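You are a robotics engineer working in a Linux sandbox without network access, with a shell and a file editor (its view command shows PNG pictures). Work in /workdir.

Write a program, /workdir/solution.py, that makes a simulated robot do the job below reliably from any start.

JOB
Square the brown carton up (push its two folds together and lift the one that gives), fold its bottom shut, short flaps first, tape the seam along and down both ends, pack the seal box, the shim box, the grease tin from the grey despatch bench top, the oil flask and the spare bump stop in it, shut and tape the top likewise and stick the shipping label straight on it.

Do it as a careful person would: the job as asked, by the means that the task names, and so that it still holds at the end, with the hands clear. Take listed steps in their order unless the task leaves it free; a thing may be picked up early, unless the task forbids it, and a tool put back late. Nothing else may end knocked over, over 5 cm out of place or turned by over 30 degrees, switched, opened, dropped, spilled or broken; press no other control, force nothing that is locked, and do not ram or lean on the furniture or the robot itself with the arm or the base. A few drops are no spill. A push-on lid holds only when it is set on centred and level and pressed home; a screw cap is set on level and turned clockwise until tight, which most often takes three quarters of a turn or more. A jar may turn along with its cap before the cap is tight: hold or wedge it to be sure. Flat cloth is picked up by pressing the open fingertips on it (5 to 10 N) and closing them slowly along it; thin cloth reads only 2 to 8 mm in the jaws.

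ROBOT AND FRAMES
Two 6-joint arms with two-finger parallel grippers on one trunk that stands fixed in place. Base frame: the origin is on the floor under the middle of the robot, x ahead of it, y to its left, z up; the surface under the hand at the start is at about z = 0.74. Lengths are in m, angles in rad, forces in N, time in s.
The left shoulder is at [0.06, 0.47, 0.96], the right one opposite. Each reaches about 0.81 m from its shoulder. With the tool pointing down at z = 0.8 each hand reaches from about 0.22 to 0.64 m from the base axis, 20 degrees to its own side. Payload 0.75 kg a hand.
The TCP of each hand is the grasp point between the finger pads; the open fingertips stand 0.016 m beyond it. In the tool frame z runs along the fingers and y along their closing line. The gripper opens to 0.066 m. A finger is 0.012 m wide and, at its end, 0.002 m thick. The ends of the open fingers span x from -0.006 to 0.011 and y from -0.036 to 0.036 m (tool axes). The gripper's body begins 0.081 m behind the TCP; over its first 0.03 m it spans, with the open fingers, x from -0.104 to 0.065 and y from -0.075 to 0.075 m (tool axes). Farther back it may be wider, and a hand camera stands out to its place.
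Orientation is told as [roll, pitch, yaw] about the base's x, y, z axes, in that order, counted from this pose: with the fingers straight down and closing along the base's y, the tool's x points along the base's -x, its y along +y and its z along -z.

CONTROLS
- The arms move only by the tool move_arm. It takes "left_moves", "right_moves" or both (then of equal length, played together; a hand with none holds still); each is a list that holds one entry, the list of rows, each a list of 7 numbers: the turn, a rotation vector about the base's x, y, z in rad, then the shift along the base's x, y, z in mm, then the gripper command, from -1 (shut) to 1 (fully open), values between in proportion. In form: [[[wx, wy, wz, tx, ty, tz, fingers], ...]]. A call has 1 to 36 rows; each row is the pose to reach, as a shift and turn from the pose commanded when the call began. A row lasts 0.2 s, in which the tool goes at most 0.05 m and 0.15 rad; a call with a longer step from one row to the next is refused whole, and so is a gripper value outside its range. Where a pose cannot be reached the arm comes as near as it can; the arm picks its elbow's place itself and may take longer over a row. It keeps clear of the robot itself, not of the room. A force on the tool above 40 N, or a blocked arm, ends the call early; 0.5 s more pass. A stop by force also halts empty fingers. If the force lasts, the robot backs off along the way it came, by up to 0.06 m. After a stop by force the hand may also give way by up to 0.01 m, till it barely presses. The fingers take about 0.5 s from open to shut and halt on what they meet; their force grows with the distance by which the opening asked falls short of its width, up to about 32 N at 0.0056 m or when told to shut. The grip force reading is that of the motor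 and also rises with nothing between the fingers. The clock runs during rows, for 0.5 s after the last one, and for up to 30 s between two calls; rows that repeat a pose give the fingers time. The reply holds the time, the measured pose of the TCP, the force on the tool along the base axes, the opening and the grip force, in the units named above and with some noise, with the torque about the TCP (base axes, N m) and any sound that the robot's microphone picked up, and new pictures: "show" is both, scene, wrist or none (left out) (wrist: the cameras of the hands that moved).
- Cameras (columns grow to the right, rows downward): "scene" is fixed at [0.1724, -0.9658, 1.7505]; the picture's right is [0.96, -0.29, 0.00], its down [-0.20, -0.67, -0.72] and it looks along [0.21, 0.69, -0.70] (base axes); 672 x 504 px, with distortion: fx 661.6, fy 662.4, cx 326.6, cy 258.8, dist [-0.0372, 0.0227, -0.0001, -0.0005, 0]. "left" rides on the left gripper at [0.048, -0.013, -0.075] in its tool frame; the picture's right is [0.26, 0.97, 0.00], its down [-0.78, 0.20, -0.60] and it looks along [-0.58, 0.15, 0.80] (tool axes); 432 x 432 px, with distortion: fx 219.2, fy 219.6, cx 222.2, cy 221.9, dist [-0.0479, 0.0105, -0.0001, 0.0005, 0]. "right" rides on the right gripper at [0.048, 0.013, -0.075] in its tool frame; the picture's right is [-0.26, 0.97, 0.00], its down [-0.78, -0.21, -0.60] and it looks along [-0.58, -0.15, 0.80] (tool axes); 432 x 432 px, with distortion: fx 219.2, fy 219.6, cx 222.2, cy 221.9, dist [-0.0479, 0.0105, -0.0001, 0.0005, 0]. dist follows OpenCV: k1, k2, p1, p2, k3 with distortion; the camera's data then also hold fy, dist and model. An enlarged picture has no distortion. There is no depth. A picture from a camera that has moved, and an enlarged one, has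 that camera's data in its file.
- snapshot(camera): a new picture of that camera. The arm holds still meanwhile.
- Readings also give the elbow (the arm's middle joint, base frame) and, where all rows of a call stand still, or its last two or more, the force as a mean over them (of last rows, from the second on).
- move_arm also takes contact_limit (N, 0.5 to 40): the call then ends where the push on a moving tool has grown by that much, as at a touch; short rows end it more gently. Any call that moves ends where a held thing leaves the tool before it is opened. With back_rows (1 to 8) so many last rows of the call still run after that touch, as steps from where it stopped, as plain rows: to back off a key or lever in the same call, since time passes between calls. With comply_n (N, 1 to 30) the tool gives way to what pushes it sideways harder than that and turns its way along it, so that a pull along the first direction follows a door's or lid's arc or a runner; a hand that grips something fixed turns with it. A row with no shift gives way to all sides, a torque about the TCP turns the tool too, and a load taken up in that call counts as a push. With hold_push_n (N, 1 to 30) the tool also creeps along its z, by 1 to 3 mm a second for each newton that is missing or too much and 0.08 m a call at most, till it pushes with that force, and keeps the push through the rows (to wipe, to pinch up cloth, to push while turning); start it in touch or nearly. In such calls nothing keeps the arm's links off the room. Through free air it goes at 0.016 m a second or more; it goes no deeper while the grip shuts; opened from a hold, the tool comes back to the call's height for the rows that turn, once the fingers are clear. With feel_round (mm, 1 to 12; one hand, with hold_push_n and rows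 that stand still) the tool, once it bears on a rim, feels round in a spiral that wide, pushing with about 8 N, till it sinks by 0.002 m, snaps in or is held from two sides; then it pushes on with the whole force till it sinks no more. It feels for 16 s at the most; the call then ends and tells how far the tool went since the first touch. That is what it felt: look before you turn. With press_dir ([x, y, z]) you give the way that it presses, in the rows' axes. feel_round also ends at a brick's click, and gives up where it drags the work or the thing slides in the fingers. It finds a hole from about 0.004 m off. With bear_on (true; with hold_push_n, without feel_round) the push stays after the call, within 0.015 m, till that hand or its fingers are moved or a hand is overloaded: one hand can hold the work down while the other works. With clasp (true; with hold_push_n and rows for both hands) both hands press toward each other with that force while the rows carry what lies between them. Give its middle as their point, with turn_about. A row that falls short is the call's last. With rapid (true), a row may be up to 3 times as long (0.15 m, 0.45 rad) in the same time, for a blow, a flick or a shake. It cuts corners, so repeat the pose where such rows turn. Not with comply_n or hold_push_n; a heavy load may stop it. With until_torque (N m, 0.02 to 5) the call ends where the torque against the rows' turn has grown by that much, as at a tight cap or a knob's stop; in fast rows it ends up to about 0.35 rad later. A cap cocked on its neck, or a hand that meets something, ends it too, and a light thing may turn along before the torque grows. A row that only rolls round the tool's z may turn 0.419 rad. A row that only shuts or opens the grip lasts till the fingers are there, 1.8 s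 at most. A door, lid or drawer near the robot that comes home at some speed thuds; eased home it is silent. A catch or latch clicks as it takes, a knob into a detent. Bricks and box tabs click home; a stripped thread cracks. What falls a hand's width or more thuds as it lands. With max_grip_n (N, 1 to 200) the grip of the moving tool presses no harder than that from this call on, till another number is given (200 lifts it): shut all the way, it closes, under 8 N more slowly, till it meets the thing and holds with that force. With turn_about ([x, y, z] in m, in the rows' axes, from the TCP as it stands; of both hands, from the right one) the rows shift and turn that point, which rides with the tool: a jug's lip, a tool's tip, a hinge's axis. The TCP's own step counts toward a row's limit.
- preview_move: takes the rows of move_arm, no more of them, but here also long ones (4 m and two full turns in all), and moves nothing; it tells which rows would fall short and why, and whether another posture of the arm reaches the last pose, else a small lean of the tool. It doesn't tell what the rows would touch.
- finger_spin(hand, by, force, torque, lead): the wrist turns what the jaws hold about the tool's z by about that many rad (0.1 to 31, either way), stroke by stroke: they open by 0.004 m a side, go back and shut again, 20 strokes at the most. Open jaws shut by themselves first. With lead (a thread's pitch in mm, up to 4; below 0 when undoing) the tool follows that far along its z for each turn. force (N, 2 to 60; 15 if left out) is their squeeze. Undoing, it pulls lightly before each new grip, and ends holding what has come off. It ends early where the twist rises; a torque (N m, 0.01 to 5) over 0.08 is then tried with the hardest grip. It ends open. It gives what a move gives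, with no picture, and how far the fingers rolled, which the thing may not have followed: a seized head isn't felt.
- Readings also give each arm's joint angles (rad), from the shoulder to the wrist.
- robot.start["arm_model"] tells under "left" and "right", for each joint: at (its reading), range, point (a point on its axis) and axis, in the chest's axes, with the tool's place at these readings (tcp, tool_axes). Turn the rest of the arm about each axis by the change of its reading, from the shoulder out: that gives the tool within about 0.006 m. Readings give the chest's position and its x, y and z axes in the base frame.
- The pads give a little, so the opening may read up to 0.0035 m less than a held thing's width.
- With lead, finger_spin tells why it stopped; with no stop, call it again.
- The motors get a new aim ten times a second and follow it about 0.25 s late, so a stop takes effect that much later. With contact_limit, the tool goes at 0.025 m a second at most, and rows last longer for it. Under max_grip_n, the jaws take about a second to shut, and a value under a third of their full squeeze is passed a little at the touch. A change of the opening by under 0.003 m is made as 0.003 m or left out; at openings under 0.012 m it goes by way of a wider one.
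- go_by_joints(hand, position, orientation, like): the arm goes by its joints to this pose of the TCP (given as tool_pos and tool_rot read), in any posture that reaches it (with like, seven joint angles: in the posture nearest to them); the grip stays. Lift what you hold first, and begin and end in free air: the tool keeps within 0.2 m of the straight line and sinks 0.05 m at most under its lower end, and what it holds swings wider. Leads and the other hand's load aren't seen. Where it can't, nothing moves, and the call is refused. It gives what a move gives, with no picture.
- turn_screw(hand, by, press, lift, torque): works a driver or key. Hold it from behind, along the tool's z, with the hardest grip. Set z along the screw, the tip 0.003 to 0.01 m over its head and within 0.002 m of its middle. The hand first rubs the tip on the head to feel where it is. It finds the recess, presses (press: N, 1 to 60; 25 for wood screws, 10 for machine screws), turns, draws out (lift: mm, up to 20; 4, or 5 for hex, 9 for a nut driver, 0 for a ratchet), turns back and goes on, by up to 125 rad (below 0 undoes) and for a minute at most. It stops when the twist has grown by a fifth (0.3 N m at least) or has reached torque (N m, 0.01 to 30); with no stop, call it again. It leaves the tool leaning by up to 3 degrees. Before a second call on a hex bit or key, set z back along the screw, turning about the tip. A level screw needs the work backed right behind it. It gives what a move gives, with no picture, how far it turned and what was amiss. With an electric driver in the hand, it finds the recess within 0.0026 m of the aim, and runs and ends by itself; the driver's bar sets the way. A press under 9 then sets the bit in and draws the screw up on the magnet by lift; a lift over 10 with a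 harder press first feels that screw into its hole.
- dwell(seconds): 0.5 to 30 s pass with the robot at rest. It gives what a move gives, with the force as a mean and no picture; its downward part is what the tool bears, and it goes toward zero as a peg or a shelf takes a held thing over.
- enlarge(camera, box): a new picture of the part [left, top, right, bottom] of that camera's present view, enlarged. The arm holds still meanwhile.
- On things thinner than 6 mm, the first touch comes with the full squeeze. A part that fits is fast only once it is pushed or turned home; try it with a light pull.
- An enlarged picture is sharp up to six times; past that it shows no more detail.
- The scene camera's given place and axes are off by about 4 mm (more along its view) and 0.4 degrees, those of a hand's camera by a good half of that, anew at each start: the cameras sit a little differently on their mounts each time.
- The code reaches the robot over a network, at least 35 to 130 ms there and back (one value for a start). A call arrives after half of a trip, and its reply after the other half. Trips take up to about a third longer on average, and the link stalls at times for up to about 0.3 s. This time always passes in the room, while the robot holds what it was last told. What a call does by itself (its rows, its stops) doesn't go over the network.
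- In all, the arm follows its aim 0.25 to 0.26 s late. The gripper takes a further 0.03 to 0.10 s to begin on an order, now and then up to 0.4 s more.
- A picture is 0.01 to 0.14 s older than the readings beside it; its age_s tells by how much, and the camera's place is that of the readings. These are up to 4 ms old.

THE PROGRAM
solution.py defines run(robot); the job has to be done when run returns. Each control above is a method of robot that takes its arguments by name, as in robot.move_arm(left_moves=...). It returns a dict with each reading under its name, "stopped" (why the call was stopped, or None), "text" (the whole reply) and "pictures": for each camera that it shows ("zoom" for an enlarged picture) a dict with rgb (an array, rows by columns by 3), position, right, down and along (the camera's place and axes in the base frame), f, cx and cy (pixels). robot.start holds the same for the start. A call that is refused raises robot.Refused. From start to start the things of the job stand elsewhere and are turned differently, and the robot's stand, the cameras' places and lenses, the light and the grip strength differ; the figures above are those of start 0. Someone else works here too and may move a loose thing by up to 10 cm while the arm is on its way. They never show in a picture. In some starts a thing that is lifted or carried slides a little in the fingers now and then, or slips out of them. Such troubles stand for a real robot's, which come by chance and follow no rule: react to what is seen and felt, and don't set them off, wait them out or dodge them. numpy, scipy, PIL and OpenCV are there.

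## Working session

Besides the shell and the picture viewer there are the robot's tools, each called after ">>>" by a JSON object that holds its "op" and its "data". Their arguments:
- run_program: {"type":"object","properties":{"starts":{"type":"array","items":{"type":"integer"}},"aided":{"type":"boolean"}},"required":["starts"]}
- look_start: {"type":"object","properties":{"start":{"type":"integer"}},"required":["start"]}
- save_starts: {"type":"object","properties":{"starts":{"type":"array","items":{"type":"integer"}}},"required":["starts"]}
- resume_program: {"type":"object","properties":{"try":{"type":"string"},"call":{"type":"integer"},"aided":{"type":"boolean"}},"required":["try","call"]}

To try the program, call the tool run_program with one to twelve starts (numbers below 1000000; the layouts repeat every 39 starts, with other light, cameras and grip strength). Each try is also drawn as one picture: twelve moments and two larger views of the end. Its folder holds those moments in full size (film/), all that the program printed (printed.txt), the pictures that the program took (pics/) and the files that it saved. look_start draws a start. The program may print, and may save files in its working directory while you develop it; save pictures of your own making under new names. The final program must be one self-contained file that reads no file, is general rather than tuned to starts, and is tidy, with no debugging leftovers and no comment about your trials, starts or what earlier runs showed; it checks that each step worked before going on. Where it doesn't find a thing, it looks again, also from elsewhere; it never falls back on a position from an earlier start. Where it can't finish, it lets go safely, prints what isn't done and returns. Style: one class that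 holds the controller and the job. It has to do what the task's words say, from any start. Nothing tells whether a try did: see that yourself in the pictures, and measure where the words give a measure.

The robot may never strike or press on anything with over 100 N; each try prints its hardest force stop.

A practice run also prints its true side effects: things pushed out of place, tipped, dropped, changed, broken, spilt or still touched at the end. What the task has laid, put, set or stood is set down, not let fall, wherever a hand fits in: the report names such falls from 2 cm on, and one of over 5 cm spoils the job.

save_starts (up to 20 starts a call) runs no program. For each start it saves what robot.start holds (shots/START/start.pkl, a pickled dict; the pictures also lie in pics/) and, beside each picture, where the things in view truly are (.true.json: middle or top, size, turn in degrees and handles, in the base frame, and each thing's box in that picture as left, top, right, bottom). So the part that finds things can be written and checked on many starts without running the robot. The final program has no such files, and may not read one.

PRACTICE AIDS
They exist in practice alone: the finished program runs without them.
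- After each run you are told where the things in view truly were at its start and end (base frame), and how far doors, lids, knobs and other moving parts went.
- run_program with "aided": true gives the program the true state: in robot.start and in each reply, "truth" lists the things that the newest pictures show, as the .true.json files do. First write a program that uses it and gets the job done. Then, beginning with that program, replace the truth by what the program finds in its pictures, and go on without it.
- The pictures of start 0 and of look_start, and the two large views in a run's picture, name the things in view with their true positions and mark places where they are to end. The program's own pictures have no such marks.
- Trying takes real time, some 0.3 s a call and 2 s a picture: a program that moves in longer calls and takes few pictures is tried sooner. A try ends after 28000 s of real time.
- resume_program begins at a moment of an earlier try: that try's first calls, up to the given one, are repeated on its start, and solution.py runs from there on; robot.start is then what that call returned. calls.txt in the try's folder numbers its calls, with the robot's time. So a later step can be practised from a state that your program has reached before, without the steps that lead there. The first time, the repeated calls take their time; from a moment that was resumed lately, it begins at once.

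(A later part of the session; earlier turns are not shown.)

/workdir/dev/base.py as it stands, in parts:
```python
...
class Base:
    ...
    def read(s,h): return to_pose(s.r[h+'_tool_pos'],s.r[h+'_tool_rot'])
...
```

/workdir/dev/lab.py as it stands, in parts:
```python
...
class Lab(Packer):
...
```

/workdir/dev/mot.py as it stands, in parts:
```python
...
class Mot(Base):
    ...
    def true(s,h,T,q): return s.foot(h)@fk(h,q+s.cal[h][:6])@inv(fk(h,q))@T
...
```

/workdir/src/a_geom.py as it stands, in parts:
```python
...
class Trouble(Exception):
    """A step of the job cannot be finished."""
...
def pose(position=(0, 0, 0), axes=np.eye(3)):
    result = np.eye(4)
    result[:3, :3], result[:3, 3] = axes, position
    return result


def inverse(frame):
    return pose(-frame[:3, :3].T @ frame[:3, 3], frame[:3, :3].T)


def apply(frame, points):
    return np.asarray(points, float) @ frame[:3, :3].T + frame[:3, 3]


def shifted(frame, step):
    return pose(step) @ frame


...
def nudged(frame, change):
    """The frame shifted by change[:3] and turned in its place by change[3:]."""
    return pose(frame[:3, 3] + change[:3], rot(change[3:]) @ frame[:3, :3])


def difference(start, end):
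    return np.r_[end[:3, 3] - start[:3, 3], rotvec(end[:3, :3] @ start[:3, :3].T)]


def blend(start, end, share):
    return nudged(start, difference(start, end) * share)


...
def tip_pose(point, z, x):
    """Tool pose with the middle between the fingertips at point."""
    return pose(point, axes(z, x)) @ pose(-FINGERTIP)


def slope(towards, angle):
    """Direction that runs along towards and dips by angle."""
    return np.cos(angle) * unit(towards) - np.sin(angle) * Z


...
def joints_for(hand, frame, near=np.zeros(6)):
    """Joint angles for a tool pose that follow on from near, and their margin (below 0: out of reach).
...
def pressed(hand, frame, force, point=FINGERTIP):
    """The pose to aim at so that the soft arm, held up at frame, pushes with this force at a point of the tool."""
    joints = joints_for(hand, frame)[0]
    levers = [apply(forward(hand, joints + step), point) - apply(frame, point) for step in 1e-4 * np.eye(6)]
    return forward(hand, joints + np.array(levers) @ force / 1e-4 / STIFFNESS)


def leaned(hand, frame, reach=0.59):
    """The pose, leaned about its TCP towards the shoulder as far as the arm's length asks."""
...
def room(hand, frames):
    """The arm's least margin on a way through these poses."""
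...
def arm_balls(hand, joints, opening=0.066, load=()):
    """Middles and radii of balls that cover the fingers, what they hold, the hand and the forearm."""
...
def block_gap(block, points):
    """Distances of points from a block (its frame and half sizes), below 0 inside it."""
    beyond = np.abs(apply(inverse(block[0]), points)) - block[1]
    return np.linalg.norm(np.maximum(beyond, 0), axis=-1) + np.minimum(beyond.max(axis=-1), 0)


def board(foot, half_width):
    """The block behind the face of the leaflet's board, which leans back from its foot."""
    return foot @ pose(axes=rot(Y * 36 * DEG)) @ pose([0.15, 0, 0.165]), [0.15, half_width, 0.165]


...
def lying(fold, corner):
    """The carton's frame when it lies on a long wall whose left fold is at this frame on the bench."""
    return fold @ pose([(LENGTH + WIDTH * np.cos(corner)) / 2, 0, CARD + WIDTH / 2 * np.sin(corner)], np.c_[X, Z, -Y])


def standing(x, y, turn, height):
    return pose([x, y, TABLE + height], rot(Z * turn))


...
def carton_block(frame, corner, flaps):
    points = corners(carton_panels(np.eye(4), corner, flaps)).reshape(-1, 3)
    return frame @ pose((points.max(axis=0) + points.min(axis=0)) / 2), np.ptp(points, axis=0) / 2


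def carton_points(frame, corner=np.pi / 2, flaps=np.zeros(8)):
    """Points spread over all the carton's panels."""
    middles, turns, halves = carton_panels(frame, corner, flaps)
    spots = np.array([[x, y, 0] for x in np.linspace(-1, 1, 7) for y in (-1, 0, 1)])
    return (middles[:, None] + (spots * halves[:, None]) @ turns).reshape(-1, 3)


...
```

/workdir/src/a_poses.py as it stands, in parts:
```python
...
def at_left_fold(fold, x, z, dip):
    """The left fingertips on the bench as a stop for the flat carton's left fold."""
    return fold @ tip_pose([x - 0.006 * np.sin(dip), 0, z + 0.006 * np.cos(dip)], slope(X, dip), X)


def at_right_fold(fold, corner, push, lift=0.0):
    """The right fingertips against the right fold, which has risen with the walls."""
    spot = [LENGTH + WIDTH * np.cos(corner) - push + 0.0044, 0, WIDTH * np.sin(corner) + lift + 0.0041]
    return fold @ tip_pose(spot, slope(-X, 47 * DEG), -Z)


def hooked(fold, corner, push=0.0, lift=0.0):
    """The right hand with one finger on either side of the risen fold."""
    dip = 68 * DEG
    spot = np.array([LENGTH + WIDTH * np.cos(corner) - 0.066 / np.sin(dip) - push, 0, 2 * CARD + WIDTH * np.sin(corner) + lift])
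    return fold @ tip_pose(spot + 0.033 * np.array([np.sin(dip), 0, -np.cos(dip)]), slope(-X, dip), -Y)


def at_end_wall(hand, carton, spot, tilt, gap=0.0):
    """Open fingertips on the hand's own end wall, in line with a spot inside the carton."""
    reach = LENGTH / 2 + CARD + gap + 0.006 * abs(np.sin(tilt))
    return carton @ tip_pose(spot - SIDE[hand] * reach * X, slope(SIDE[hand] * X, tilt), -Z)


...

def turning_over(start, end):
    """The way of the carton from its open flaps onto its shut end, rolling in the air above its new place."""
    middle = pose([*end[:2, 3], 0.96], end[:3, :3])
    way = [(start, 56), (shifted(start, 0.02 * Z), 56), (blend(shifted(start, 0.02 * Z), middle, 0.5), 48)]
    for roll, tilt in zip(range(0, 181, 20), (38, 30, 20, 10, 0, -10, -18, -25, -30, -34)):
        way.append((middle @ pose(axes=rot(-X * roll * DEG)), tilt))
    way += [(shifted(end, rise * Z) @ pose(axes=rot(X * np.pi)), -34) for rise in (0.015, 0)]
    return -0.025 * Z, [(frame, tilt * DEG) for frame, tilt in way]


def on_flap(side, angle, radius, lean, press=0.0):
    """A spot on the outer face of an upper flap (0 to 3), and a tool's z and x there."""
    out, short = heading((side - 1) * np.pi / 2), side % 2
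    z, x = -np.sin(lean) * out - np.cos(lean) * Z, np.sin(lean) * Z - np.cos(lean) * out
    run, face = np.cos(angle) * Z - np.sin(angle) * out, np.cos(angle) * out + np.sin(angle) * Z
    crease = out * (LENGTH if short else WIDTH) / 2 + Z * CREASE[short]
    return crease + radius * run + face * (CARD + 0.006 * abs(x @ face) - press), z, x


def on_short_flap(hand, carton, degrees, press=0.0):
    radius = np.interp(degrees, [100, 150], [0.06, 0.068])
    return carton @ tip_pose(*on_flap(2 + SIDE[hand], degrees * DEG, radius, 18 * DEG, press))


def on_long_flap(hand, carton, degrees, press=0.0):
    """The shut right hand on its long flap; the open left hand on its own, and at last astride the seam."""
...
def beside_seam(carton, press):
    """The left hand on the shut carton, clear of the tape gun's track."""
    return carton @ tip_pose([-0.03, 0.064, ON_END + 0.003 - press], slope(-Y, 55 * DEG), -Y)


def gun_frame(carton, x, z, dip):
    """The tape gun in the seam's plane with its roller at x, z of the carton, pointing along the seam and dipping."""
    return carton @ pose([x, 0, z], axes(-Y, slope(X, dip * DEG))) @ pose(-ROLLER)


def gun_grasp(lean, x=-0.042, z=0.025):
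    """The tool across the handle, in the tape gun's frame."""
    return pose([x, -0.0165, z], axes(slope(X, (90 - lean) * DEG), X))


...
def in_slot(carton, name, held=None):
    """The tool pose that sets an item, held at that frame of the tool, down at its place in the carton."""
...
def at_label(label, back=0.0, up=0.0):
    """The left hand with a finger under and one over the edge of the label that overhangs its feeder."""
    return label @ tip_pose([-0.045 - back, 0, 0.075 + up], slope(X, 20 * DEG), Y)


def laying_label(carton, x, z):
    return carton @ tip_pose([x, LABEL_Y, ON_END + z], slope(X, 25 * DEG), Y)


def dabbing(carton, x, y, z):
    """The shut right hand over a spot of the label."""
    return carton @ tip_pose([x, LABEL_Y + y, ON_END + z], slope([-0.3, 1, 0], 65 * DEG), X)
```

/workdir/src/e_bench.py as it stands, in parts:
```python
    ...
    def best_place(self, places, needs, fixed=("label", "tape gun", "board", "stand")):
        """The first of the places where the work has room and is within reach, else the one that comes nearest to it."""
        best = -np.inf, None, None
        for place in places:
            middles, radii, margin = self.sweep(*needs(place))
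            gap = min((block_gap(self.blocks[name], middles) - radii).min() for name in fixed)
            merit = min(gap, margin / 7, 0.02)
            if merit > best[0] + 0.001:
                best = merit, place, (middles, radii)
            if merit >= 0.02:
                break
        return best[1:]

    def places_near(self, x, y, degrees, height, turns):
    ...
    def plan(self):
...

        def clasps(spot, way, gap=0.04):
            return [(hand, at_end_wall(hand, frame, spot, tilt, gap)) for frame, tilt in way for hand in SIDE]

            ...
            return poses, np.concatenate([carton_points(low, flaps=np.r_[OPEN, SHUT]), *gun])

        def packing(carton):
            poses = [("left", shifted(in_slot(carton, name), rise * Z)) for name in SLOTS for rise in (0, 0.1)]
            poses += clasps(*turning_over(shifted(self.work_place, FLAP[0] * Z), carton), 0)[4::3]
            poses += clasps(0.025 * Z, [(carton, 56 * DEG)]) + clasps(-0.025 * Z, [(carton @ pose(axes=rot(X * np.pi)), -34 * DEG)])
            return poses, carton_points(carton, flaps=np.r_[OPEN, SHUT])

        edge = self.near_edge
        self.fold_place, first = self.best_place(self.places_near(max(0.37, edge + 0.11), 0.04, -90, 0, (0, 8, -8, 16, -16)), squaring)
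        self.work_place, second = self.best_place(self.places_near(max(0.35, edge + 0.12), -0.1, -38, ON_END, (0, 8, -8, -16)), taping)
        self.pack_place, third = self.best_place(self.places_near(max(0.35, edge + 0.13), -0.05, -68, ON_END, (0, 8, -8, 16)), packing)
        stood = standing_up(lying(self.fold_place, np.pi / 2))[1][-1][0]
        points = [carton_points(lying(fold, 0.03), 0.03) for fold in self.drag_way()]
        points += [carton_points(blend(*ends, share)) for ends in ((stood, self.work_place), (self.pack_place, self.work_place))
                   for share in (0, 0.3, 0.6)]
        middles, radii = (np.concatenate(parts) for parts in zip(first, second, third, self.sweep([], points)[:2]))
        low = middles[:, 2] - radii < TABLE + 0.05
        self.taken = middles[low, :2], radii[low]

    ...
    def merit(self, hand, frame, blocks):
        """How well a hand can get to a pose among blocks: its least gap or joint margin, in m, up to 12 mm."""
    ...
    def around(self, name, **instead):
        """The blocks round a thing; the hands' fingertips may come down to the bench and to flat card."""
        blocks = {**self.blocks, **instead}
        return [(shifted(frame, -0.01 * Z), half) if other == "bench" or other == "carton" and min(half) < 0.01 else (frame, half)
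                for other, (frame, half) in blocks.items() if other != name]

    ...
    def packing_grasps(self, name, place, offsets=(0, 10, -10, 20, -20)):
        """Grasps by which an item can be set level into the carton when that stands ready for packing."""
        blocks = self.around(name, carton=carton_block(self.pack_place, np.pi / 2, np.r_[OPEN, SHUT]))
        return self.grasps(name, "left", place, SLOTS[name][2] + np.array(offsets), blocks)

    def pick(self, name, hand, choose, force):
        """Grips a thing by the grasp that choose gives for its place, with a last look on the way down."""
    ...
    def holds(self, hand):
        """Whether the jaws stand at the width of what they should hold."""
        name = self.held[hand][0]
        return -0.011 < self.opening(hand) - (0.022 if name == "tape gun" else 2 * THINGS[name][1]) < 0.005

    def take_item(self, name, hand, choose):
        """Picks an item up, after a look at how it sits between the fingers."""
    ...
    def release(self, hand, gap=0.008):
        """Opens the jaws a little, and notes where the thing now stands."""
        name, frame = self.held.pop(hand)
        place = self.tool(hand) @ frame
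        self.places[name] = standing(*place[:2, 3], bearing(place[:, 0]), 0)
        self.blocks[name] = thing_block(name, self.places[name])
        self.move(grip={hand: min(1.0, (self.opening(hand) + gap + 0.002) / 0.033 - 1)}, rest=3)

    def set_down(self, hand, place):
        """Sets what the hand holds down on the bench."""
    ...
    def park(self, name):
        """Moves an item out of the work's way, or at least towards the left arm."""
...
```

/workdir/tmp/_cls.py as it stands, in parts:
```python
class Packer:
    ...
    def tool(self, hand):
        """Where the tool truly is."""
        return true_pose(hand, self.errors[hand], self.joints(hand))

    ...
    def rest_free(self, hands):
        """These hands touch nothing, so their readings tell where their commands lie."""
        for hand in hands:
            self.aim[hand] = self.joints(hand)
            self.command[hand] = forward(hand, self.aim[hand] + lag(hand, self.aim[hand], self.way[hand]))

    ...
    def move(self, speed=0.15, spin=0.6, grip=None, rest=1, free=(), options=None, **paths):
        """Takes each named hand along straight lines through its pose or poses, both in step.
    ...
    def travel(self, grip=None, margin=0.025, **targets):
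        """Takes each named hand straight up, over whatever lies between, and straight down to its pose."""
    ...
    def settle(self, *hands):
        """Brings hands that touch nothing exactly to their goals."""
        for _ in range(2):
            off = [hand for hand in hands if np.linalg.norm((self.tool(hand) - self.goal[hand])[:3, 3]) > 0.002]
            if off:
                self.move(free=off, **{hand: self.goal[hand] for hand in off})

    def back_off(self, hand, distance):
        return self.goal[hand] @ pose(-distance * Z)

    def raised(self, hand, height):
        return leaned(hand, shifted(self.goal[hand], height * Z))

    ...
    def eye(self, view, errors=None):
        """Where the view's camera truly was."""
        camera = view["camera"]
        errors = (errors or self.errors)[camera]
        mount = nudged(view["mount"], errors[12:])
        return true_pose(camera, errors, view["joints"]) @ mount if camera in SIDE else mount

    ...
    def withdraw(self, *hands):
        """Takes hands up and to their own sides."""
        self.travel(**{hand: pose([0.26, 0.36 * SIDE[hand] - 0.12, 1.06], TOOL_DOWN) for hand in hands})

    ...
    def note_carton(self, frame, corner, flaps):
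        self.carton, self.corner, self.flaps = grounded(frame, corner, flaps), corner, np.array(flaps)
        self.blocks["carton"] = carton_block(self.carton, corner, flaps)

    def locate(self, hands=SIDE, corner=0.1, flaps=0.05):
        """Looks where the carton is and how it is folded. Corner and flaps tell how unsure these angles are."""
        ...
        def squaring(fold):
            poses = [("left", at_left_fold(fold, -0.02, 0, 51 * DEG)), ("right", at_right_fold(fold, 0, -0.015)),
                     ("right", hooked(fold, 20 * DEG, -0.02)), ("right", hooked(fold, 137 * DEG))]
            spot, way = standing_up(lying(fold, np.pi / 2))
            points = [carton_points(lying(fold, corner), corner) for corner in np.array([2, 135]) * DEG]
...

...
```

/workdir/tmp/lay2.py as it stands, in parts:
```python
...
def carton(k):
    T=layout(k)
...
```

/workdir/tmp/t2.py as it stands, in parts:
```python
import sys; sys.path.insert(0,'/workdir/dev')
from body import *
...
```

```bash
cd /workdir; python3 - <<'E'
import re
p='src/a_poses.py'; t=open(p).read()
a=t.index('def at_end_wall'); b=t.index('def on_flap')
t=t[:a]+'''def on_blank(fold, z):
    """The open right hand on the middle of the flat carton."""
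    return fold @ tip_pose([0.22, 0, 2 * CARD + z], slope([-1, 1, 0], 68 * DEG), -Z)


def at_end_wall(hand, carton, spot, tilt, gap=0.0, roll=1):
    """Open fingertips on the hand's own end wall, in line with a spot inside the carton."""
    reach = LENGTH / 2 + CARD + gap + 0.006 * abs(np.sin(tilt))
    return carton @ tip_pose(spot - SIDE[hand] * reach * X, slope(SIDE[hand] * X, tilt), -roll * Z)


def standing_up(tube):
    """The way of the lying carton onto its far flaps, and the spot to hold it by."""
    way = [tube]
    for angle in np.linspace(0, np.pi / 2, 7):
        frame = tube @ pose(axes=rot(-X * angle))
        frame[2, 3] = TABLE + (WIDTH / 2 + CARD) * np.cos(angle) + ON_FLAPS * np.sin(angle)
        way.append(shifted(frame, 0.02 * Z))
    return way + [frame], np.array([0, 0.028, 0.02])


def shifting(start, end):
    """The way of the standing carton to another place, and the spot to hold it by."""
    height = max(start[2, 3] + 0.015, TABLE + ON_END + 0.06)
    over = [shifted(blend(start, end, share), (height - start[2, 3]) * Z) for share in np.linspace(0, 1, 6)]
    return [start, *over, shifted(end, 0.012 * Z), end], 0.028 * Z


def turning_over(start, end, sense):
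    """The way of the carton from its open flaps onto its shut end, rolling in the air, and the spot to hold it by."""
    middle = standing(end[0, 3], start[1, 3], -90 * DEG, 0.19)
    way = [start] + [blend(shifted(start, 0.02 * Z), middle, share) for share in (0, 0.25, 0.5, 0.75)]
    way += [middle @ pose(axes=rot(sense * X * roll * DEG)) for roll in range(0, 181, 18)]
    end = end @ pose(axes=rot(X * np.pi))
    return way + [blend(way[-1], shifted(end, 0.015 * Z), share) for share in (0.33, 0.67, 1)] + [end], -0.02 * Z


'''+t[b:]
open(p,'w').write(t)
E
cat > src/f_carton.py <<'E'

    # ------------------------------------------------------------ squaring the carton

    def left_fold(self):
        return self.carton @ inverse(lying(np.eye(4), self.corner))

    def drag_way(self):
        """The flat carton's way to the place for squaring: turning early or late, as keeps it clear of things."""
        middle = pose([(LENGTH + WIDTH) / 2, 0, 0])
        start = self.left_fold() @ middle
        change = difference(start, self.fold_place @ middle)
        ways = [[nudged(start, change * np.repeat([share**early, share ** (1 / early)], 3)) @ inverse(middle)
                 for share in np.linspace(0, 1, 9)] for early in (1, 2, 0.5)]

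        def crowding(way):
            points = np.concatenate([carton_points(lying(fold, 0), 0) for fold in way])
            return sum(np.maximum(0.015 - block_gap(self.blocks[name], points), 0).sum() for name in ("tape gun", "label", "board"))

        return min(ways, key=crowding)

    def drag(self):
        """Slides the flat carton to the place for squaring."""
        for _ in range(4):
            if np.abs(difference(self.left_fold(), self.fold_place) * [1, 1, 0, 0, 0, 0.2]).max() < 0.012:
                return
            way = self.drag_way()
            self.withdraw("left")
            self.travel(grip={"right": 1}, right=on_blank(way[0], 0.06))
            self.move(free=["right"], right=on_blank(way[0], 0.012))
            way = [pressed("right", on_blank(fold, 0), -8 * Z) for fold in way]
            self.move(speed=0.015, right=way[0])
            self.move(speed=0.06, spin=0.3, right=way[1:])
            self.move(free=["right"], right=self.raised("right", 0.08))
            self.locate(corner=0.02, flaps=0.01)
        raise Trouble("the flat carton could not be slid to its place")

    def open_blank(self, extra):
        """Pushes the two folds together and lifts the right one, until the walls stay a little open."""
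        fold, steep, flat = self.left_fold(), 73 * DEG, 51 * DEG

        def wide(z):
            return dict(left=at_left_fold(fold, -0.012, z, steep), right=at_right_fold(fold, 0, -0.012, z + 0.0015))

        self.travel(grip={"left": 1, "right": 1}, **wide(0.06))
        self.move(free=SIDE, **wide(0.008))
        self.settle(*SIDE)
        self.move(speed=0.015, **wide(0))
        self.move(speed=0.03, left=at_left_fold(fold, 0.01, -0.001, steep), right=at_right_fold(fold, 0, 0.012 + extra, 0.0015))
        for degrees, push in zip((6, 12, 20, 30, 45, 60, 75), (0.018, 0.022, 0.022, 0.022, 0.012, 0.008, 0.008)):
            self.move(speed=0.05, left=at_left_fold(fold, 0.008, -0.001, np.interp(degrees, [30, 70], [steep, flat])),
                      right=at_right_fold(fold, degrees * DEG, push + extra * (degrees < 40), -0.002))
        self.move(speed=0.1, left=at_left_fold(fold, 0.002, 0, flat), right=at_right_fold(fold, 25 * DEG, 0))
        self.move(speed=0.1, free=SIDE, left=at_left_fold(fold, -0.02, 0.03, flat), right=at_right_fold(fold, 25 * DEG, -0.04, 0.02))
        self.note_carton(lying(fold, 18 * DEG), 18 * DEG, self.flaps)
        self.locate(corner=0.2, flaps=0.02)

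    def overbend(self):
        """Pushes the walls over, well past square, so that they spring back to about square."""
        fold, rest, dip = self.left_fold(), self.corner / DEG, 51 * DEG

        def arc(start, end):
            return [hooked(fold, degrees * DEG, np.interp(degrees, [70, 95, 137], [0.006, 0.004, 0]),
                           np.interp(degrees, [30, 70, 88], [0.003, 0, -0.012])) for degrees in np.linspace(start, end, 8)[1:]]

        self.travel(grip={"left": 1, "right": 1}, left=at_left_fold(fold, -0.02, 0.04, dip), right=hooked(fold, self.corner, -0.02, 0.05))
        self.move(free=SIDE, left=at_left_fold(fold, -0.012, 0.008, dip), right=hooked(fold, self.corner, -0.02))
        self.move(speed=0.015, left=[at_left_fold(fold, x, 0, dip) for x in (-0.008, 0.002)],
                  right=[hooked(fold, self.corner, push) for push in (-0.01, 0.004)])
        self.move(speed=0.08, right=arc(rest, 92))
        self.move(free=["left"], left=[at_left_fold(fold, x, z, dip) for x, z in ((-0.02, 0.008), (-0.07, 0.08), (-0.14, 0.18))])
        self.move(speed=0.06, rest=4, right=arc(92, 137))
        self.move(speed=0.08, right=[hooked(fold, degrees * DEG, 0, np.interp(degrees, [90, 137], [0.012, -0.004]))
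                                     for degrees in np.linspace(130, 90, 7)])
        self.move(free=["right"], right=hooked(fold, 90 * DEG, -0.05, 0.07))
        self.note_carton(lying(fold, 78 * DEG), 78 * DEG, self.flaps)
        self.locate(corner=0.25, flaps=0.02)

    def square(self):
        for extra in (0, 0.002, 0.005, 0.008, 0.01):
            if self.corner < 10 * DEG:
                self.drag()
                self.open_blank(extra)
            if 10 * DEG <= self.corner < 68 * DEG:
                self.overbend()
            if self.corner >= 68 * DEG:
                return
        raise Trouble("the carton does not stay square")

    # ------------------------------------------------------------ carrying the carton between both hands

    def clasping(self, hand, way, spot):
        """The hand's roll and tilts along the carton's way that keep it best within reach and clear of things."""
        tilts, best = np.arange(-63, 64, 7) * DEG, (np.inf,)
        blocks = [block for name, block in self.blocks.items() if name != "carton"]
        for roll in (1, -1):
            costs, paths, before = np.zeros(len(tilts)), [[] for _ in tilts], None
            for k, frame in enumerate(way):
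                gap = 0.025 if k in (0, len(way) - 1) else 0.0
                joints, margins = map(np.array, zip(*[joints_for(hand, at_end_wall(hand, frame, spot, tilt, gap, roll)) for tilt in tilts]))
                middles, radii = map(np.array, zip(*[arm_balls(hand, angles) for angles in joints]))
                clear = np.min([block_gap(block, middles) - radii for block in blocks], axis=(0, 2))
                own = block_gap(carton_block(frame, np.pi / 2, self.flaps), middles + gap * SIDE[hand] * frame[:3, 0]) - radii
                steps = np.zeros((len(tilts), len(tilts))) if before is None else ((joints[:, None] - before) ** 2).sum(axis=2)
                steps = steps**2 + costs + 20 * (tilts[:, None] - tilts) ** 2
                costs = steps.min(axis=1) + 100 * np.maximum(0.3 - margins, 0) ** 2 + 2e4 * np.maximum(0.025 - clear, 0) ** 2
                costs += 5e4 * np.maximum(0.006 - own[radii > 0.015].reshape(len(tilts), -1).min(axis=1), 0) ** 2
                paths, before = [paths[j] + [tilt] for j, tilt in zip(steps.argmin(axis=1), tilts)], joints
            best = min(best, (costs.min(), roll, paths[costs.argmin()]))
        return best
E
cat > tmp/t3.py <<'E'
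import sys; sys.path.insert(0,'/workdir/dev')
from lab import *
s=Lab.__new__(Lab)
s.blocks={"bench": (pose([0.7, 0, 0.37]), [0.48, 2, 0.37]), "stand": (pose([-0.2, 0, 0.415]), [0.383, 0.61, 0.415]),"board": board(pose([0.53, -0.15, TABLE]), 0.215)}
def rep(tag,way,spot,flaps):
    s.flaps=flaps
    for h in SIDE:
        t0=time.time(); c,roll,T=s.clasping(h,way,spot)
        F=[at_end_wall(h,f,spot,t,0,roll) for f,t in zip(way,T)]; out=[]
        for f in F:
            q,m=joints_for(h,f); b,r=arm_balls(h,q); out.append((m,min((block_gap(k,b)-r).min() for k in s.blocks.values())))
        print(tag,h,f'cost {c:.1f} roll {roll} room {room(h,F):.2f} clear {np.min(out,0)[1]:.3f} t {time.time()-t0:.1f}',np.round(np.degrees(T)).astype(int))
fold=standing(.37,.04,-90*DEG,0)
way,sp=standing_up(lying(fold,np.pi/2))
rep('stand',way,sp,np.zeros(8))
W=standing(.35,-.1,-38*DEG,ON_END)
rep('shift',*shifting(way[-1],shifted(W,(ON_FLAPS-ON_END)*Z)),np.zeros(8))
for hd in(-60,-68,-76,-84):
  P=standing(.35,-.05,hd*DEG,ON_END); print(hd)
  for sense in(1,-1): rep(f'turn{sense}',*turning_over(shifted(W,(ON_FLAPS-ON_END)*Z),P,sense),np.r_[SHUT,OPEN])
  rep('shift2',*shifting(P,W),np.r_[OPEN,SHUT])
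E
python3 tmp/t3.py
```

```text
stand left cost 0.1 roll -1 room 0.46 clear 0.031 t 0.1 [0 0 0 0 0 0 0 0 0]
stand right cost 0.1 roll -1 room 0.52 clear 0.030 t 0.1 [0 0 0 0 0 0 0 0 0]
shift left cost 0.2 roll 1 room 0.48 clear 0.084 t 0.1 [63 63 63 63 63 63 63 63 63]
shift right cost 0.0 roll 1 room 0.57 clear 0.119 t 0.1 [63 63 63 63 63 63 63 63 63]
-60
turn1 left cost 377.1 roll -1 room -3.27 clear 0.042 t 0.2 [ 63  63  63  35  21  14   7   0  -7 -14 -21 -28 -35 -42 -49 -56 -56 -63 -63 -63]
turn1 right cost 3.7 roll -1 room 0.30 clear 0.028 t 0.2 [ 56  49  42  35  28  21  14  14   7   0   0   0   0   0  -7 -14 -14 -14 -14 -14]
turn-1 left cost 406.1 roll 1 room -0.27 clear 0.017 t 0.2 [ 63  63  63  63  63  56  49  42  35  28  21  14   7   0  -7 -14 -21 -28 -56 -56]
turn-1 right cost 3.6 roll 1 room 0.34 clear 0.036 t 0.2 [ 42  42  42  42  42  42  35  28  21  14   7   0  -7  -7  -7  -7 -14 -21 -28 -35]
shift2 left cost 9.5 roll 1 room 0.13 clear 0.023 t 0.1 [63 63 63 63 63 63 63 63 63]
shift2 right cost 0.0 roll 1 room 0.47 clear 0.071 t 0.1 [63 63 63 63 63 63 63 63 63]
-68
turn1 left cost 308.9 roll 1 room -1.31 clear 0.030 t 0.2 [ 63  63  63  63  63  63  63  63   7   0   0   0   0   0  -7 -14 -21 -28 -35 -35]
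turn1 right cost 3.6 roll -1 room 0.39 clear 0.028 t 0.2 [ 56  49  42  35  28  21  14  14   7   0   0   0   0   0  -7 -14 -14 -14 -14 -14]
turn-1 left cost 5.1 roll 1 room 0.26 clear 0.030 t 0.2 [ 63  63  63  63  63  63  56  49  42  35  28  21  14   7   0  -7 -14 -21 -28 -35]
turn-1 right cost 3.6 roll 1 room 0.34 clear 0.036 t 0.2 [ 42  42  42  42  42  42  35  28  21  14   7   0  -7  -7  -7  -7 -14 -21 -28 -35]
shift2 left cost 8.5 roll 1 room 0.16 clear 0.023 t 0.1 [63 63 63 63 63 63 63 63 63]
shift2 right cost 0.0 roll 1 room 0.47 clear 0.071 t 0.1 [63 63 63 63 63 63 63 63 63]
-76
turn1 left cost 308.7 roll 1 room -1.31 clear 0.041 t 0.2 [ 63  63  63  63  63  63  63  63   7   0   0   0   0   0  -7 -14 -21 -28 -35 -35]
turn1 right cost 3.6 roll -1 room 0.38 clear 0.028 t 0.2 [ 56  49  42  35  28  21  14  14   7   0   0   0   0   0  -7 -14 -14 -14 -14 -14]
turn-1 left cost 4.7 roll 1 room 0.40 clear 0.036 t 0.2 [ 63  63  63  63  63  63  56  49  42  35  28  21  14   7   0  -7 -14 -21 -28 -35]
turn-1 right cost 3.6 roll 1 room 0.34 clear 0.036 t 0.2 [ 42  42  42  42  42  42  35  28  21  14   7   0  -7  -7  -7  -7 -14 -21 -28 -35]
shift2 left cost 6.2 roll 1 room 0.23 clear 0.023 t 0.1 [63 63 63 63 63 63 63 63 63]
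shift2 right cost 0.0 roll 1 room 0.47 clear 0.071 t 0.1 [63 63 63 63 63 63 63 63 63]
-84
turn1 left cost 308.6 roll 1 room -1.33 clear 0.041 t 0.2 [ 63  63  63  63  63  63  63  63   7   0   0   0   0   0  -7 -14 -21 -28 -35 -35]
turn1 right cost 3.9 roll -1 room 0.34 clear 0.035 t 0.2 [ 56  49  42  35  28  21  14  14   7   0   0   0   0  -7 -14 -21 -21 -21 -21 -21]
turn-1 left cost 4.7 roll 1 room 0.41 clear 0.036 t 0.2 [ 63  63  63  63  63  63  56  49  42  35  28  21  14   7   0  -7 -14 -21 -28 -35]
turn-1 right cost 3.6 roll 1 room 0.34 clear 0.036 t 0.2 [ 42  42  42  42  42  42  35  28  21  14   7   0  -7  -7  -7  -7 -14 -21 -28 -35]
shift2 left cost 5.4 roll 1 room 0.33 clear 0.023 t 0.1 [63 63 63 63 63 63 63 63 63]
shift2 right cost 0.0 roll 1 room 0.47 clear 0.071 t 0.1 [63 63 63 63 63 63 63 63 63]
```

```bash
cd /workdir; python3 - <<'E'
p='src/f_carton.py'; t=open(p).read()
t=t.replace('''+ 100 * np.maximum(0.3 - margins, 0) ** 2 + 2e4 * np.maximum(0.025 - clear, 0) ** 2
''','''+ 100 * np.maximum(0.3 - margins, 0) ** 2 + 2e4 * np.maximum(0.025 - clear, 0) ** 2
                costs += 0.05 * tilts**4
''').replace("        return best\n","        return best[1:]\n")
t+='''
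    def carry(self, way, spot, force):
        """Clasps the carton between both hands by its end walls and takes it along the way."""
        grips = {hand: self.clasping(hand, way, spot) for hand in SIDE}
        skew, clasp = 1 / np.tan(self.corner), dict(hold_push_n=force, clasp=True)

        def hands(part, gap=0.0):
            return {hand: np.array([at_end_wall(hand, frame, spot + skew * spot[1] * X, tilt, gap + 0.002 + 0.033 * abs(skew), roll)
                                    for frame, tilt in zip(way, tilts)])[part] for hand, (roll, tilts) in grips.items()}

        def check():
            span = np.linalg.norm(apply(self.tool("left"), FINGERTIP) - apply(self.tool("right"), FINGERTIP))
            if abs(span - LENGTH - 0.015) > 0.025:
                raise Trouble("the carton is not between the hands")

        self.travel(grip={"left": 1, "right": 1}, **hands(0, 0.022))
        self.move(free=SIDE, **hands(0, 0.008))
        self.move(speed=0.02, rest=0, **hands(0))
        self.move(rest=8, options=clasp, **hands(0))
        check()
        self.move(speed=0.1, spin=0.5, rest=0, options=clasp, **hands(slice(1, -1)))
        self.move(speed=0.02, options=clasp, **hands(-1))
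        check()
        self.move(speed=0.06, free=SIDE, **hands(-1, 0.03))

    def stand_up(self):
        """Stands the squared carton on its top flaps."""
        way, spot = standing_up(self.carton)
        self.carry(way, spot, 3)
        self.note_carton(way[-1], (self.corner + np.pi / 2) / 2, self.flaps)
        self.locate(corner=0.15)

    def shift(self, place, force):
        """Takes the standing carton to a place on the bench, unless it is there."""
        for _ in range(3):
            place = shifted(place, (self.carton[2, 3] - place[2, 3]) * Z)
            if np.abs(difference(self.carton, place) * [1, 1, 0, 0, 0, 0.15]).max() < 0.018:
                return
            self.carry(*shifting(self.carton, place), force)
            self.note_carton(place, self.corner, self.flaps)
            self.locate()
        raise Trouble("the carton could not be set at its place")

    def turn_over(self):
        """Turns the carton from its open flaps onto its taped bottom."""
        if self.flaps[0] > 1:
            self.carry(*turning_over(self.carton, self.pack_place), 4)
            self.note_carton(self.pack_place, np.pi / 2, np.r_[OPEN, SHUT])
        self.locate(corner=0.03, flaps=0.1)
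        self.shift(self.pack_place, 4)

    # ------------------------------------------------------------ folding the flaps

    def fold_short_flaps(self):
        """Presses both short flaps far down into the carton, so that they spring back to about level."""
        begin = min(self.flaps[1], self.flaps[3], 60 * DEG) / DEG

        def hands(angles, press=0.0):
            return {hand: [on_short_flap(hand, self.carton, degrees, press) for degrees in angles] for hand in SIDE}

        self.travel(grip={"left": 1, "right": 1}, **{hand: path[0] for hand, path in hands([begin], -0.025).items()})
        self.move(free=SIDE, **hands([begin], -0.012))
        self.move(speed=0.06, rest=20, **hands(np.linspace(begin, 155, 16)))
        self.move(speed=0.08, **hands(np.linspace(145, 70, 7)))
        self.move(free=SIDE, **{hand: self.raised(hand, 0.08) for hand in SIDE})
        self.flaps[[1, 3]] = 84 * DEG
        self.locate(flaps=[0.05, 0.1, 0.05, 0.1])

    def fold_long_flaps(self):
        """Folds both long flaps down and leaves the left hand holding them."""
        carton, begin = self.carton, min(self.flaps[0], self.flaps[2]) / DEG

        def hands(angles, press):
            return {hand: [on_long_flap(hand, carton, degrees, press) for degrees in angles] for hand in SIDE}

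        self.travel(grip={"left": 1, "right": -1}, **{hand: path[0] for hand, path in hands([begin], -0.025).items()})
        self.move(free=SIDE, **hands([begin], -0.012))
        self.move(speed=0.035, **hands(np.linspace(begin, 90, 10), 0.004))
        self.move(speed=0.03, left=on_long_flap("left", carton, 90, 0.012))
        self.move(free=["right"], right=[self.back_off("right", 0.04), shifted(self.back_off("right", 0.1), 0.03 * Z)])
        self.flaps[[0, 2]] = 45 * DEG
        if (self.tool("left") - on_long_flap("left", carton, 90))[2, 3] > 0.012:
            raise Trouble("the long flaps do not lie flat")
        self.note_carton(carton, self.corner, np.r_[SHUT, self.flaps[4:]])
'''
open(p,'w').write(t)
p='src/a_poses.py'; t=open(p).read()
t=t.replace("def turning_over(start, end, sense):","def turning_over(start, end):").replace("rot(sense * X * roll * DEG)","rot(-X * roll * DEG)")
open(p,'w').write(t)
p='src/e_bench.py'; t=open(p).read()
a=t.index('        def clasps(spot'); b=t.index('        edge = self.near_edge')
t=t[:a]+'''        def clasps(frames, spot, tilt, roll=1):
            return [(hand, at_end_wall(hand, frame, spot, tilt * DEG, 0.03, roll)) for frame in frames for hand in SIDE]

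        def squaring(fold):
            poses = [("left", at_left_fold(fold, -0.02, 0, 51 * DEG)), ("right", at_right_fold(fold, 0, -0.015)),
                     ("right", hooked(fold, 20 * DEG, -0.02)), ("right", hooked(fold, 137 * DEG))]
            way, spot = standing_up(lying(fold, np.pi / 2))
            points = [carton_points(lying(fold, corner), corner) for corner in np.array([2, 135]) * DEG]
            return poses + clasps(way[::2], spot, 0, -1) + clasps(way[-1:], spot, 56), points

        def taping(low):
            poses, held = [], gun_grasp(52)
            for carton in (low, shifted(low, FLAP[0] * Z - CARD * Z)):
                poses += clasps([carton], 0.028 * Z, 60)
                poses += [(hand, on(hand, carton, degrees)) for hand in SIDE
                          for on, degrees in ((on_short_flap, 0), (on_short_flap, 150), (on_long_flap, 0), (on_long_flap, 90))]
                poses += [("left", beside_seam(carton, 0)), ("right", gun_frame(carton, 0.14, 0, 90) @ held)]
                poses += [("right", gun_frame(carton, x, z, dip) @ held) for x, z, dip in ((0.14, 0.1, 90), (-0.15, 0, 35), (-0.16, 0, 56))]
            gun = [apply(gun_frame(low, x, 0, dip), GUN_BALLS[:, :3] + [0.02, 0.04, 0]) for x, dip in ((0.14, 90), (-0.16, 56))]
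            return poses, np.concatenate([carton_points(low, flaps=np.r_[OPEN, SHUT]), *gun])

        def packing(carton):
            poses = [("left", shifted(in_slot(carton, name), rise * Z)) for name in SLOTS for rise in (0, 0.1)]
            way, spot = turning_over(shifted(self.work_place, FLAP[0] * Z), carton)
            poses += clasps([carton], 0.028 * Z, 63) + clasps(way[-1:], spot, -35) + clasps(way[12:13], spot, 7)
            return poses, carton_points(carton, flaps=np.r_[OPEN, SHUT])

'''+t[b:]
t=t.replace("-0.05, -68, ON_END, (0, 8, -8, 16))","-0.05, -75, ON_END, (0, 6, -8, -16))").replace("standing_up(lying(self.fold_place, np.pi / 2))[1][-1][0]","standing_up(lying(self.fold_place, np.pi / 2))[0][-1]")
open(p,'w').write(t)
E
cat > src/g_tape.py <<'E'

    # ------------------------------------------------------------ taping

    def take_gun(self):
        def choose(place):
            blocks = self.around("tape gun")
            return max((gun_grasp(lean) for lean in (40, 35, 30, 25, 20)), key=lambda grasp: self.merit("right", place @ grasp, blocks))

        self.spot("tape gun")
        self.pick("tape gun", "right", choose, 200)
        self.gun_picked = self.places["tape gun"] @ inverse(self.held["right"][1])
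        if not self.holds("right"):
            self.release("right", 0.02)
            raise Trouble("the tape gun was not gripped")
        self.move(speed=0.08, free=["right"], right=self.raised("right", 0.2))
        self.held["right"] = "tape gun", inverse(gun_grasp(52, -0.043, 0.022))

    def return_gun(self):
        """Lays the tape gun back; its head comes down first and turns it level in the fingers."""
        self.travel(right=leaned("right", shifted(self.gun_picked, 0.12 * Z)))
        self.move(free=["right"], right=shifted(self.gun_picked, 0.06 * Z))
        self.move(speed=0.03, right=self.gun_picked)
        self.held["right"] = "tape gun", inverse(self.gun_picked) @ self.places["tape gun"]
        self.release("right", 0.022)
        self.move(free=["right"], right=[self.back_off("right", 0.025), shifted(self.back_off("right", 0.025), 0.12 * Z)])

    def roll(self, *stations, speed=0.04):
        """Takes the gun's roller through stations (x, z, dip, push along x, push along z) of the carton; gives where it got to."""
        gun = self.held["right"][1]
        self.move(speed=speed, right=[pressed("right", gun_frame(self.carton, x + 0.001 * along, z + 0.0005 * up, dip) @ inverse(gun),
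                                              self.carton[:3, :3] @ [along, 0, up], apply(gun, ROLLER))
                                      for x, z, dip, along, up in stations])
        return apply(inverse(self.carton) @ self.tool("right") @ gun, ROLLER)

    def run_tape(self):
        """Rolls the tape up the far end, along the seam and down the near end, and cuts it there."""
        carton, wall, top = self.carton, LENGTH / 2 + CARD + 0.012, ON_END + 0.012
        self.move(speed=0.04, left=on_long_flap("left", carton, 90, 0.028))
        self.travel(right=gun_frame(carton, wall + 0.025, top + 0.05, 90) @ inverse(self.held["right"][1]))
        self.roll((wall + 0.018, 0, 90, 0, 0), speed=0.08)
        self.rest_free(["right"])
        self.roll((wall + 0.005, 0, 90, 0, 0), (wall, 0, 90, -5, 0), speed=0.025)
        self.roll((wall, 0.04, 90, -5.5, 0), (wall - 0.003, top - 0.005, 88, -4.5, 0), (0.1, top, 85, -1, -9), (0.04, top, 80, -1, -9))
        lifted = on_long_flap("left", carton, 90, -0.012)
        self.move(speed=0.06, free=["left"], left=[lifted, shifted(lifted, carton[:3, :3] @ [-0.02, 0, 0.028])])
        self.move(free=["left"], left=beside_seam(carton, -0.025))
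        self.move(speed=0.05, left=beside_seam(carton, 0.024))
        level = self.roll((-0.03, top, 60, -1, -8), (-0.08, top, 36, -1, -8), (-0.1, top, 35, -1, -8))[2]
        for x in np.arange(-0.12, -0.165, -0.005):
            x, _, z = self.roll((x, top, 35, -1, -7), speed=0.03)
            if z < level - 0.01:
                break
        self.roll((x, 0.038, 35, 1.5, 0), (x + 0.003, 0.036, 35, 7, 0), speed=0.03)
        self.roll((x + 0.003, 0, 35, 7, 0))
        self.roll((x + 0.003, 0, 56, 4, 0))
        self.roll((-0.16, 0, 56, 0, 0), (-0.17, 0.12, 56, 0, 0), speed=0.06)
        self.rest_free(["right"])
        self.move(speed=0.06, free=["left"], left=[beside_seam(carton, -0.012), beside_seam(carton, -0.012) @ pose(-0.08 * Z)])

    def shut(self):
        """Folds the carton's upper end shut, short flaps first, and tapes it."""
        self.fold_short_flaps()
        self.fold_long_flaps()
        self.take_gun()
        self.sight_gun()
        self.run_tape()
        self.return_gun()
        self.locate(corner=0.03, flaps=0.02)
E
cat > src/h_job.py <<'E'

    # ------------------------------------------------------------ packing and labelling

    def pack(self, name):
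        """Sets an item down at its place in the carton."""

        def choose(place):
            for grasp in self.packing_grasps(name, place):
                return grasp
            raise Trouble(f"the {name} cannot be gripped for packing")

        self.spot(name)
        if not self.packing_grasps(name, self.places[name]):
            self.park(name)
        self.take_item(name, "left", choose)
        target = in_slot(self.carton, name, self.held["left"][1])
        over = [shifted(target, 0.12 * Z), leaned("left", shifted(target, 0.22 * Z))]
        self.travel(left=over[1])
        self.move(free=["left"], speed=0.1, left=over[0])
        self.settle("left")
        self.move(speed=0.06, left=shifted(target, 0.015 * Z))
        self.move(speed=0.02, left=target)
        if not self.holds("left"):
            raise Trouble(f"the {name} slipped out")
        self.release("left")
        del self.blocks[name]
        self.move(free=["left"], speed=0.08, left=over)

    def take_label(self):
        label = self.spot("label")
        self.travel(grip={"left": -0.3}, left=at_label(label, 0.04))
        self.settle("left")
        self.move(speed=0.05, free=["left"], left=at_label(label))
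        self.settle("left")
        self.move(grip={"left": -1}, rest=5, options={"max_grip_n": 200})
        self.move(speed=0.04, left=[at_label(label, 0.01, 0.02), at_label(label, 0.03, 0.08)])
        self.move(free=["left"], left=at_label(label, 0.05, 0.2))

    def stick_label(self):
        """Lays the label lengthwise on the carton's top and presses it on."""
        carton = self.carton
        self.travel(left=laying_label(carton, -0.021, 0.14))
        self.move(free=["left"], left=laying_label(carton, -0.021, 0.09))
        self.settle("left")
        self.move(speed=0.04, left=[laying_label(carton, x, z) for x, z in ((-0.021, 0.06), (-0.029, 0.04), (-0.036, 0.02), (-0.039, 0.008))])
        self.travel(grip={"right": -1}, right=dabbing(carton, 0.04, 0, 0.03))
        self.move(speed=0.025, right=dabbing(carton, 0.04, 0, -0.008))
        self.move(grip={"left": -0.7}, rest=3)
        self.move(speed=0.03, left=laying_label(carton, -0.065, 0.014))
        self.move(free=["left"], left=laying_label(carton, -0.12, 0.06))
        for x, y in ((0, 0), (-0.04, 0), (-0.04, 0.022), (0.04, 0.022), (0.04, -0.022), (-0.04, -0.022)):
            self.move(speed=0.06, free=["right"], right=[shifted(self.goal["right"], 0.025 * Z), dabbing(carton, x, y, 0.012)])
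            self.move(speed=0.025, right=dabbing(carton, x, y, -0.008))
        self.move(free=["right"], right=self.raised("right", 0.08))

    # ------------------------------------------------------------ the job

    def recover(self, trouble):
        """Gets both hands free and empty after a step went wrong."""
        print("Trying again:", trouble)
        for hand in SIDE:
            if hand in self.held and not self.holds(hand):
                del self.held[hand]
            start = self.goal[hand] if hand in self.held else self.back_off(hand, 0.015)
            self.move(speed=0.06, free=[hand], **{hand: [start, leaned(hand, shifted(start, 0.06 * Z))]})
        for hand, (name, _) in list(self.held.items()):
            if name == "tape gun":
                self.return_gun()
            else:
                self.set_down(hand, self.places[name])
E
cat > tmp/t4.py <<'E'
import sys; sys.path.insert(0,'/workdir/dev')
from lab import *
# offline plan from truth
import json
def load(k):
    T={t['name']:t for f in glob.glob(f'/workdir/shots/{k}/pics/*.true.json') for t in json.load(open(f))['things']}
    return T
if __name__=='__main__':
    T=load(0)
    for n,t in T.items():
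        if 'carton' not in n: print(n,{k:v for k,v in t.items() if k!='box'})
E
python3 tmp/t4.py; cat tmp/lay.py tmp/lay2.py
```

```text
seal box {'name': 'seal box', 'centre': [0.587, 0.26, 0.756], 'size': [0.075, 0.05, 0.032], 'yaw': -176.0, 'tilt': 0, 'foot_top_z': [0.74, 0.772]}
shim box {'name': 'shim box', 'centre': [0.296, 0.164, 0.751], 'size': [0.055, 0.04, 0.022], 'yaw': -44.0, 'tilt': 0, 'foot_top_z': [0.74, 0.762]}
grease tin {'name': 'grease tin', 'centre': [0.374, 0.075, 0.753], 'size': [0.051, 0.051, 0.026], 'yaw': -70.0, 'tilt': 0, 'foot_top_z': [0.74, 0.766]}
oil flask {'name': 'oil flask', 'centre': [0.383, 0.272, 0.755], 'size': [0.094, 0.044, 0.03], 'yaw': -150.0, 'tilt': 0, 'foot_top_z': [0.74, 0.77]}
spare bump stop {'name': 'spare bump stop', 'centre': [0.506, 0.104, 0.76], 'size': [0.044, 0.044, 0.04], 'yaw': -136.0, 'tilt': 0, 'foot_top_z': [0.74, 0.78]}
shipping label {'name': 'shipping label', 'centre': [0.638, 0.106, 0.815], 'size': [0.076, 0.114, 0.0], 'yaw': -61.0, 'tilt': 0, 'foot_top_z': [0.814, 0.816]}
import sys; sys.path.insert(0,'/workdir/dev')
from cart import *
def layout(k):
    T={}
    for c in('scene','left','right'):
        d=json.load(open(f'/workdir/shots/{k}/pics/000_{c}.true.json'))
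        for t in d['things']+d.get('others',[]): T[t['name']]=t
    return T
if __name__=='__main__':
    d=json.load(open('/workdir/shots/3/pics/000_scene.true.json')); print(d.keys(), [t['name'] for k in d if isinstance(d[k],list) for t in d[k] if isinstance(t,dict)])
    import collections; print(collections.Counter(n for k in range(39) for n in layout(k)))
from lay import *
def carton(k):
    T=layout(k)
    if 'brown carton' in T: t=T['brown carton']; return pose([*t['centre'][:2],.7435],rz(D(t['yaw'])))
    t=T['brown carton inside']; R=rz(D(t['yaw'])); return pose(np.r_[t['top'][:2],.7435]+R[:,1]*.045,R)
ITEMS=('seal box','shim box','grease tin','oil flask','spare bump stop')
if __name__=='__main__':
    S=330; W,H=int(1.3*S),int(.72*S); ims=[]
    uv=lambda P:np.round(np.c_[(.5-np.asarray(P)[:,1])*S,(.8-np.asarray(P)[:,0])*S]).astype(np.int32)
    for k in range(39):
        p=pickle.load(open(f'/workdir/shots/{k}/start.pkl','rb'))['pictures']['scene']; T=cam_pose(p)
        j,i=np.meshgrid(np.arange(W),np.arange(H)); P=np.stack([.8-i/S,.5-j/S,0*i+.745],-1); u=project(p,T,P).astype(np.float32)
        im=cv2.remap(p['rgb'],u[...,0],u[...,1],cv2.INTER_LINEAR); L=layout(k); C=carton(k)
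        cv2.polylines(im,[uv(app(C,[[-.12,-.136,0],[.29,-.136,0],[.29,.136,0],[-.12,.136,0]]))],True,(0,255,0))
        for n in ITEMS+('shipping label',):
            t=L[n]; a,b=np.array(t['size'][:2])/2; cv2.polylines(im,[uv(app(pose(t['centre'],rz(D(t['yaw']))),[[-a,-b,0],[a,-b,0],[a,b,0],[-a,b,0]]))],True,(255,0,255))
        cv2.line(im,*map(tuple,uv([[.1,0],[.8,0]])),(0,255,255)); cv2.line(im,*map(tuple,uv([[.4,.5],[.4,-.8]])),(0,255,255)); cv2.putText(im,str(k),(5,20),0,.7,(255,255,0),2); ims.append(im)
        if k<39: print(k,C[:2,3],round(np.degrees(np.arctan2(C[1,0],C[0,0]))),'| items in carton frame X',np.array([app(inv(C),L[n]['centre'])[0] for n in ITEMS]).max().round(2),'miny',min(L[n]['centre'][1] for n in ITEMS),'maxx',max(L[n]['centre'][0] for n in ITEMS),'label',L['shipping label']['centre'][:2],L['shipping label']['yaw'])
    save('/workdir/tmp/m1.png',ims[:20],4); save('/workdir/tmp/m2.png',ims[20:],4)
```

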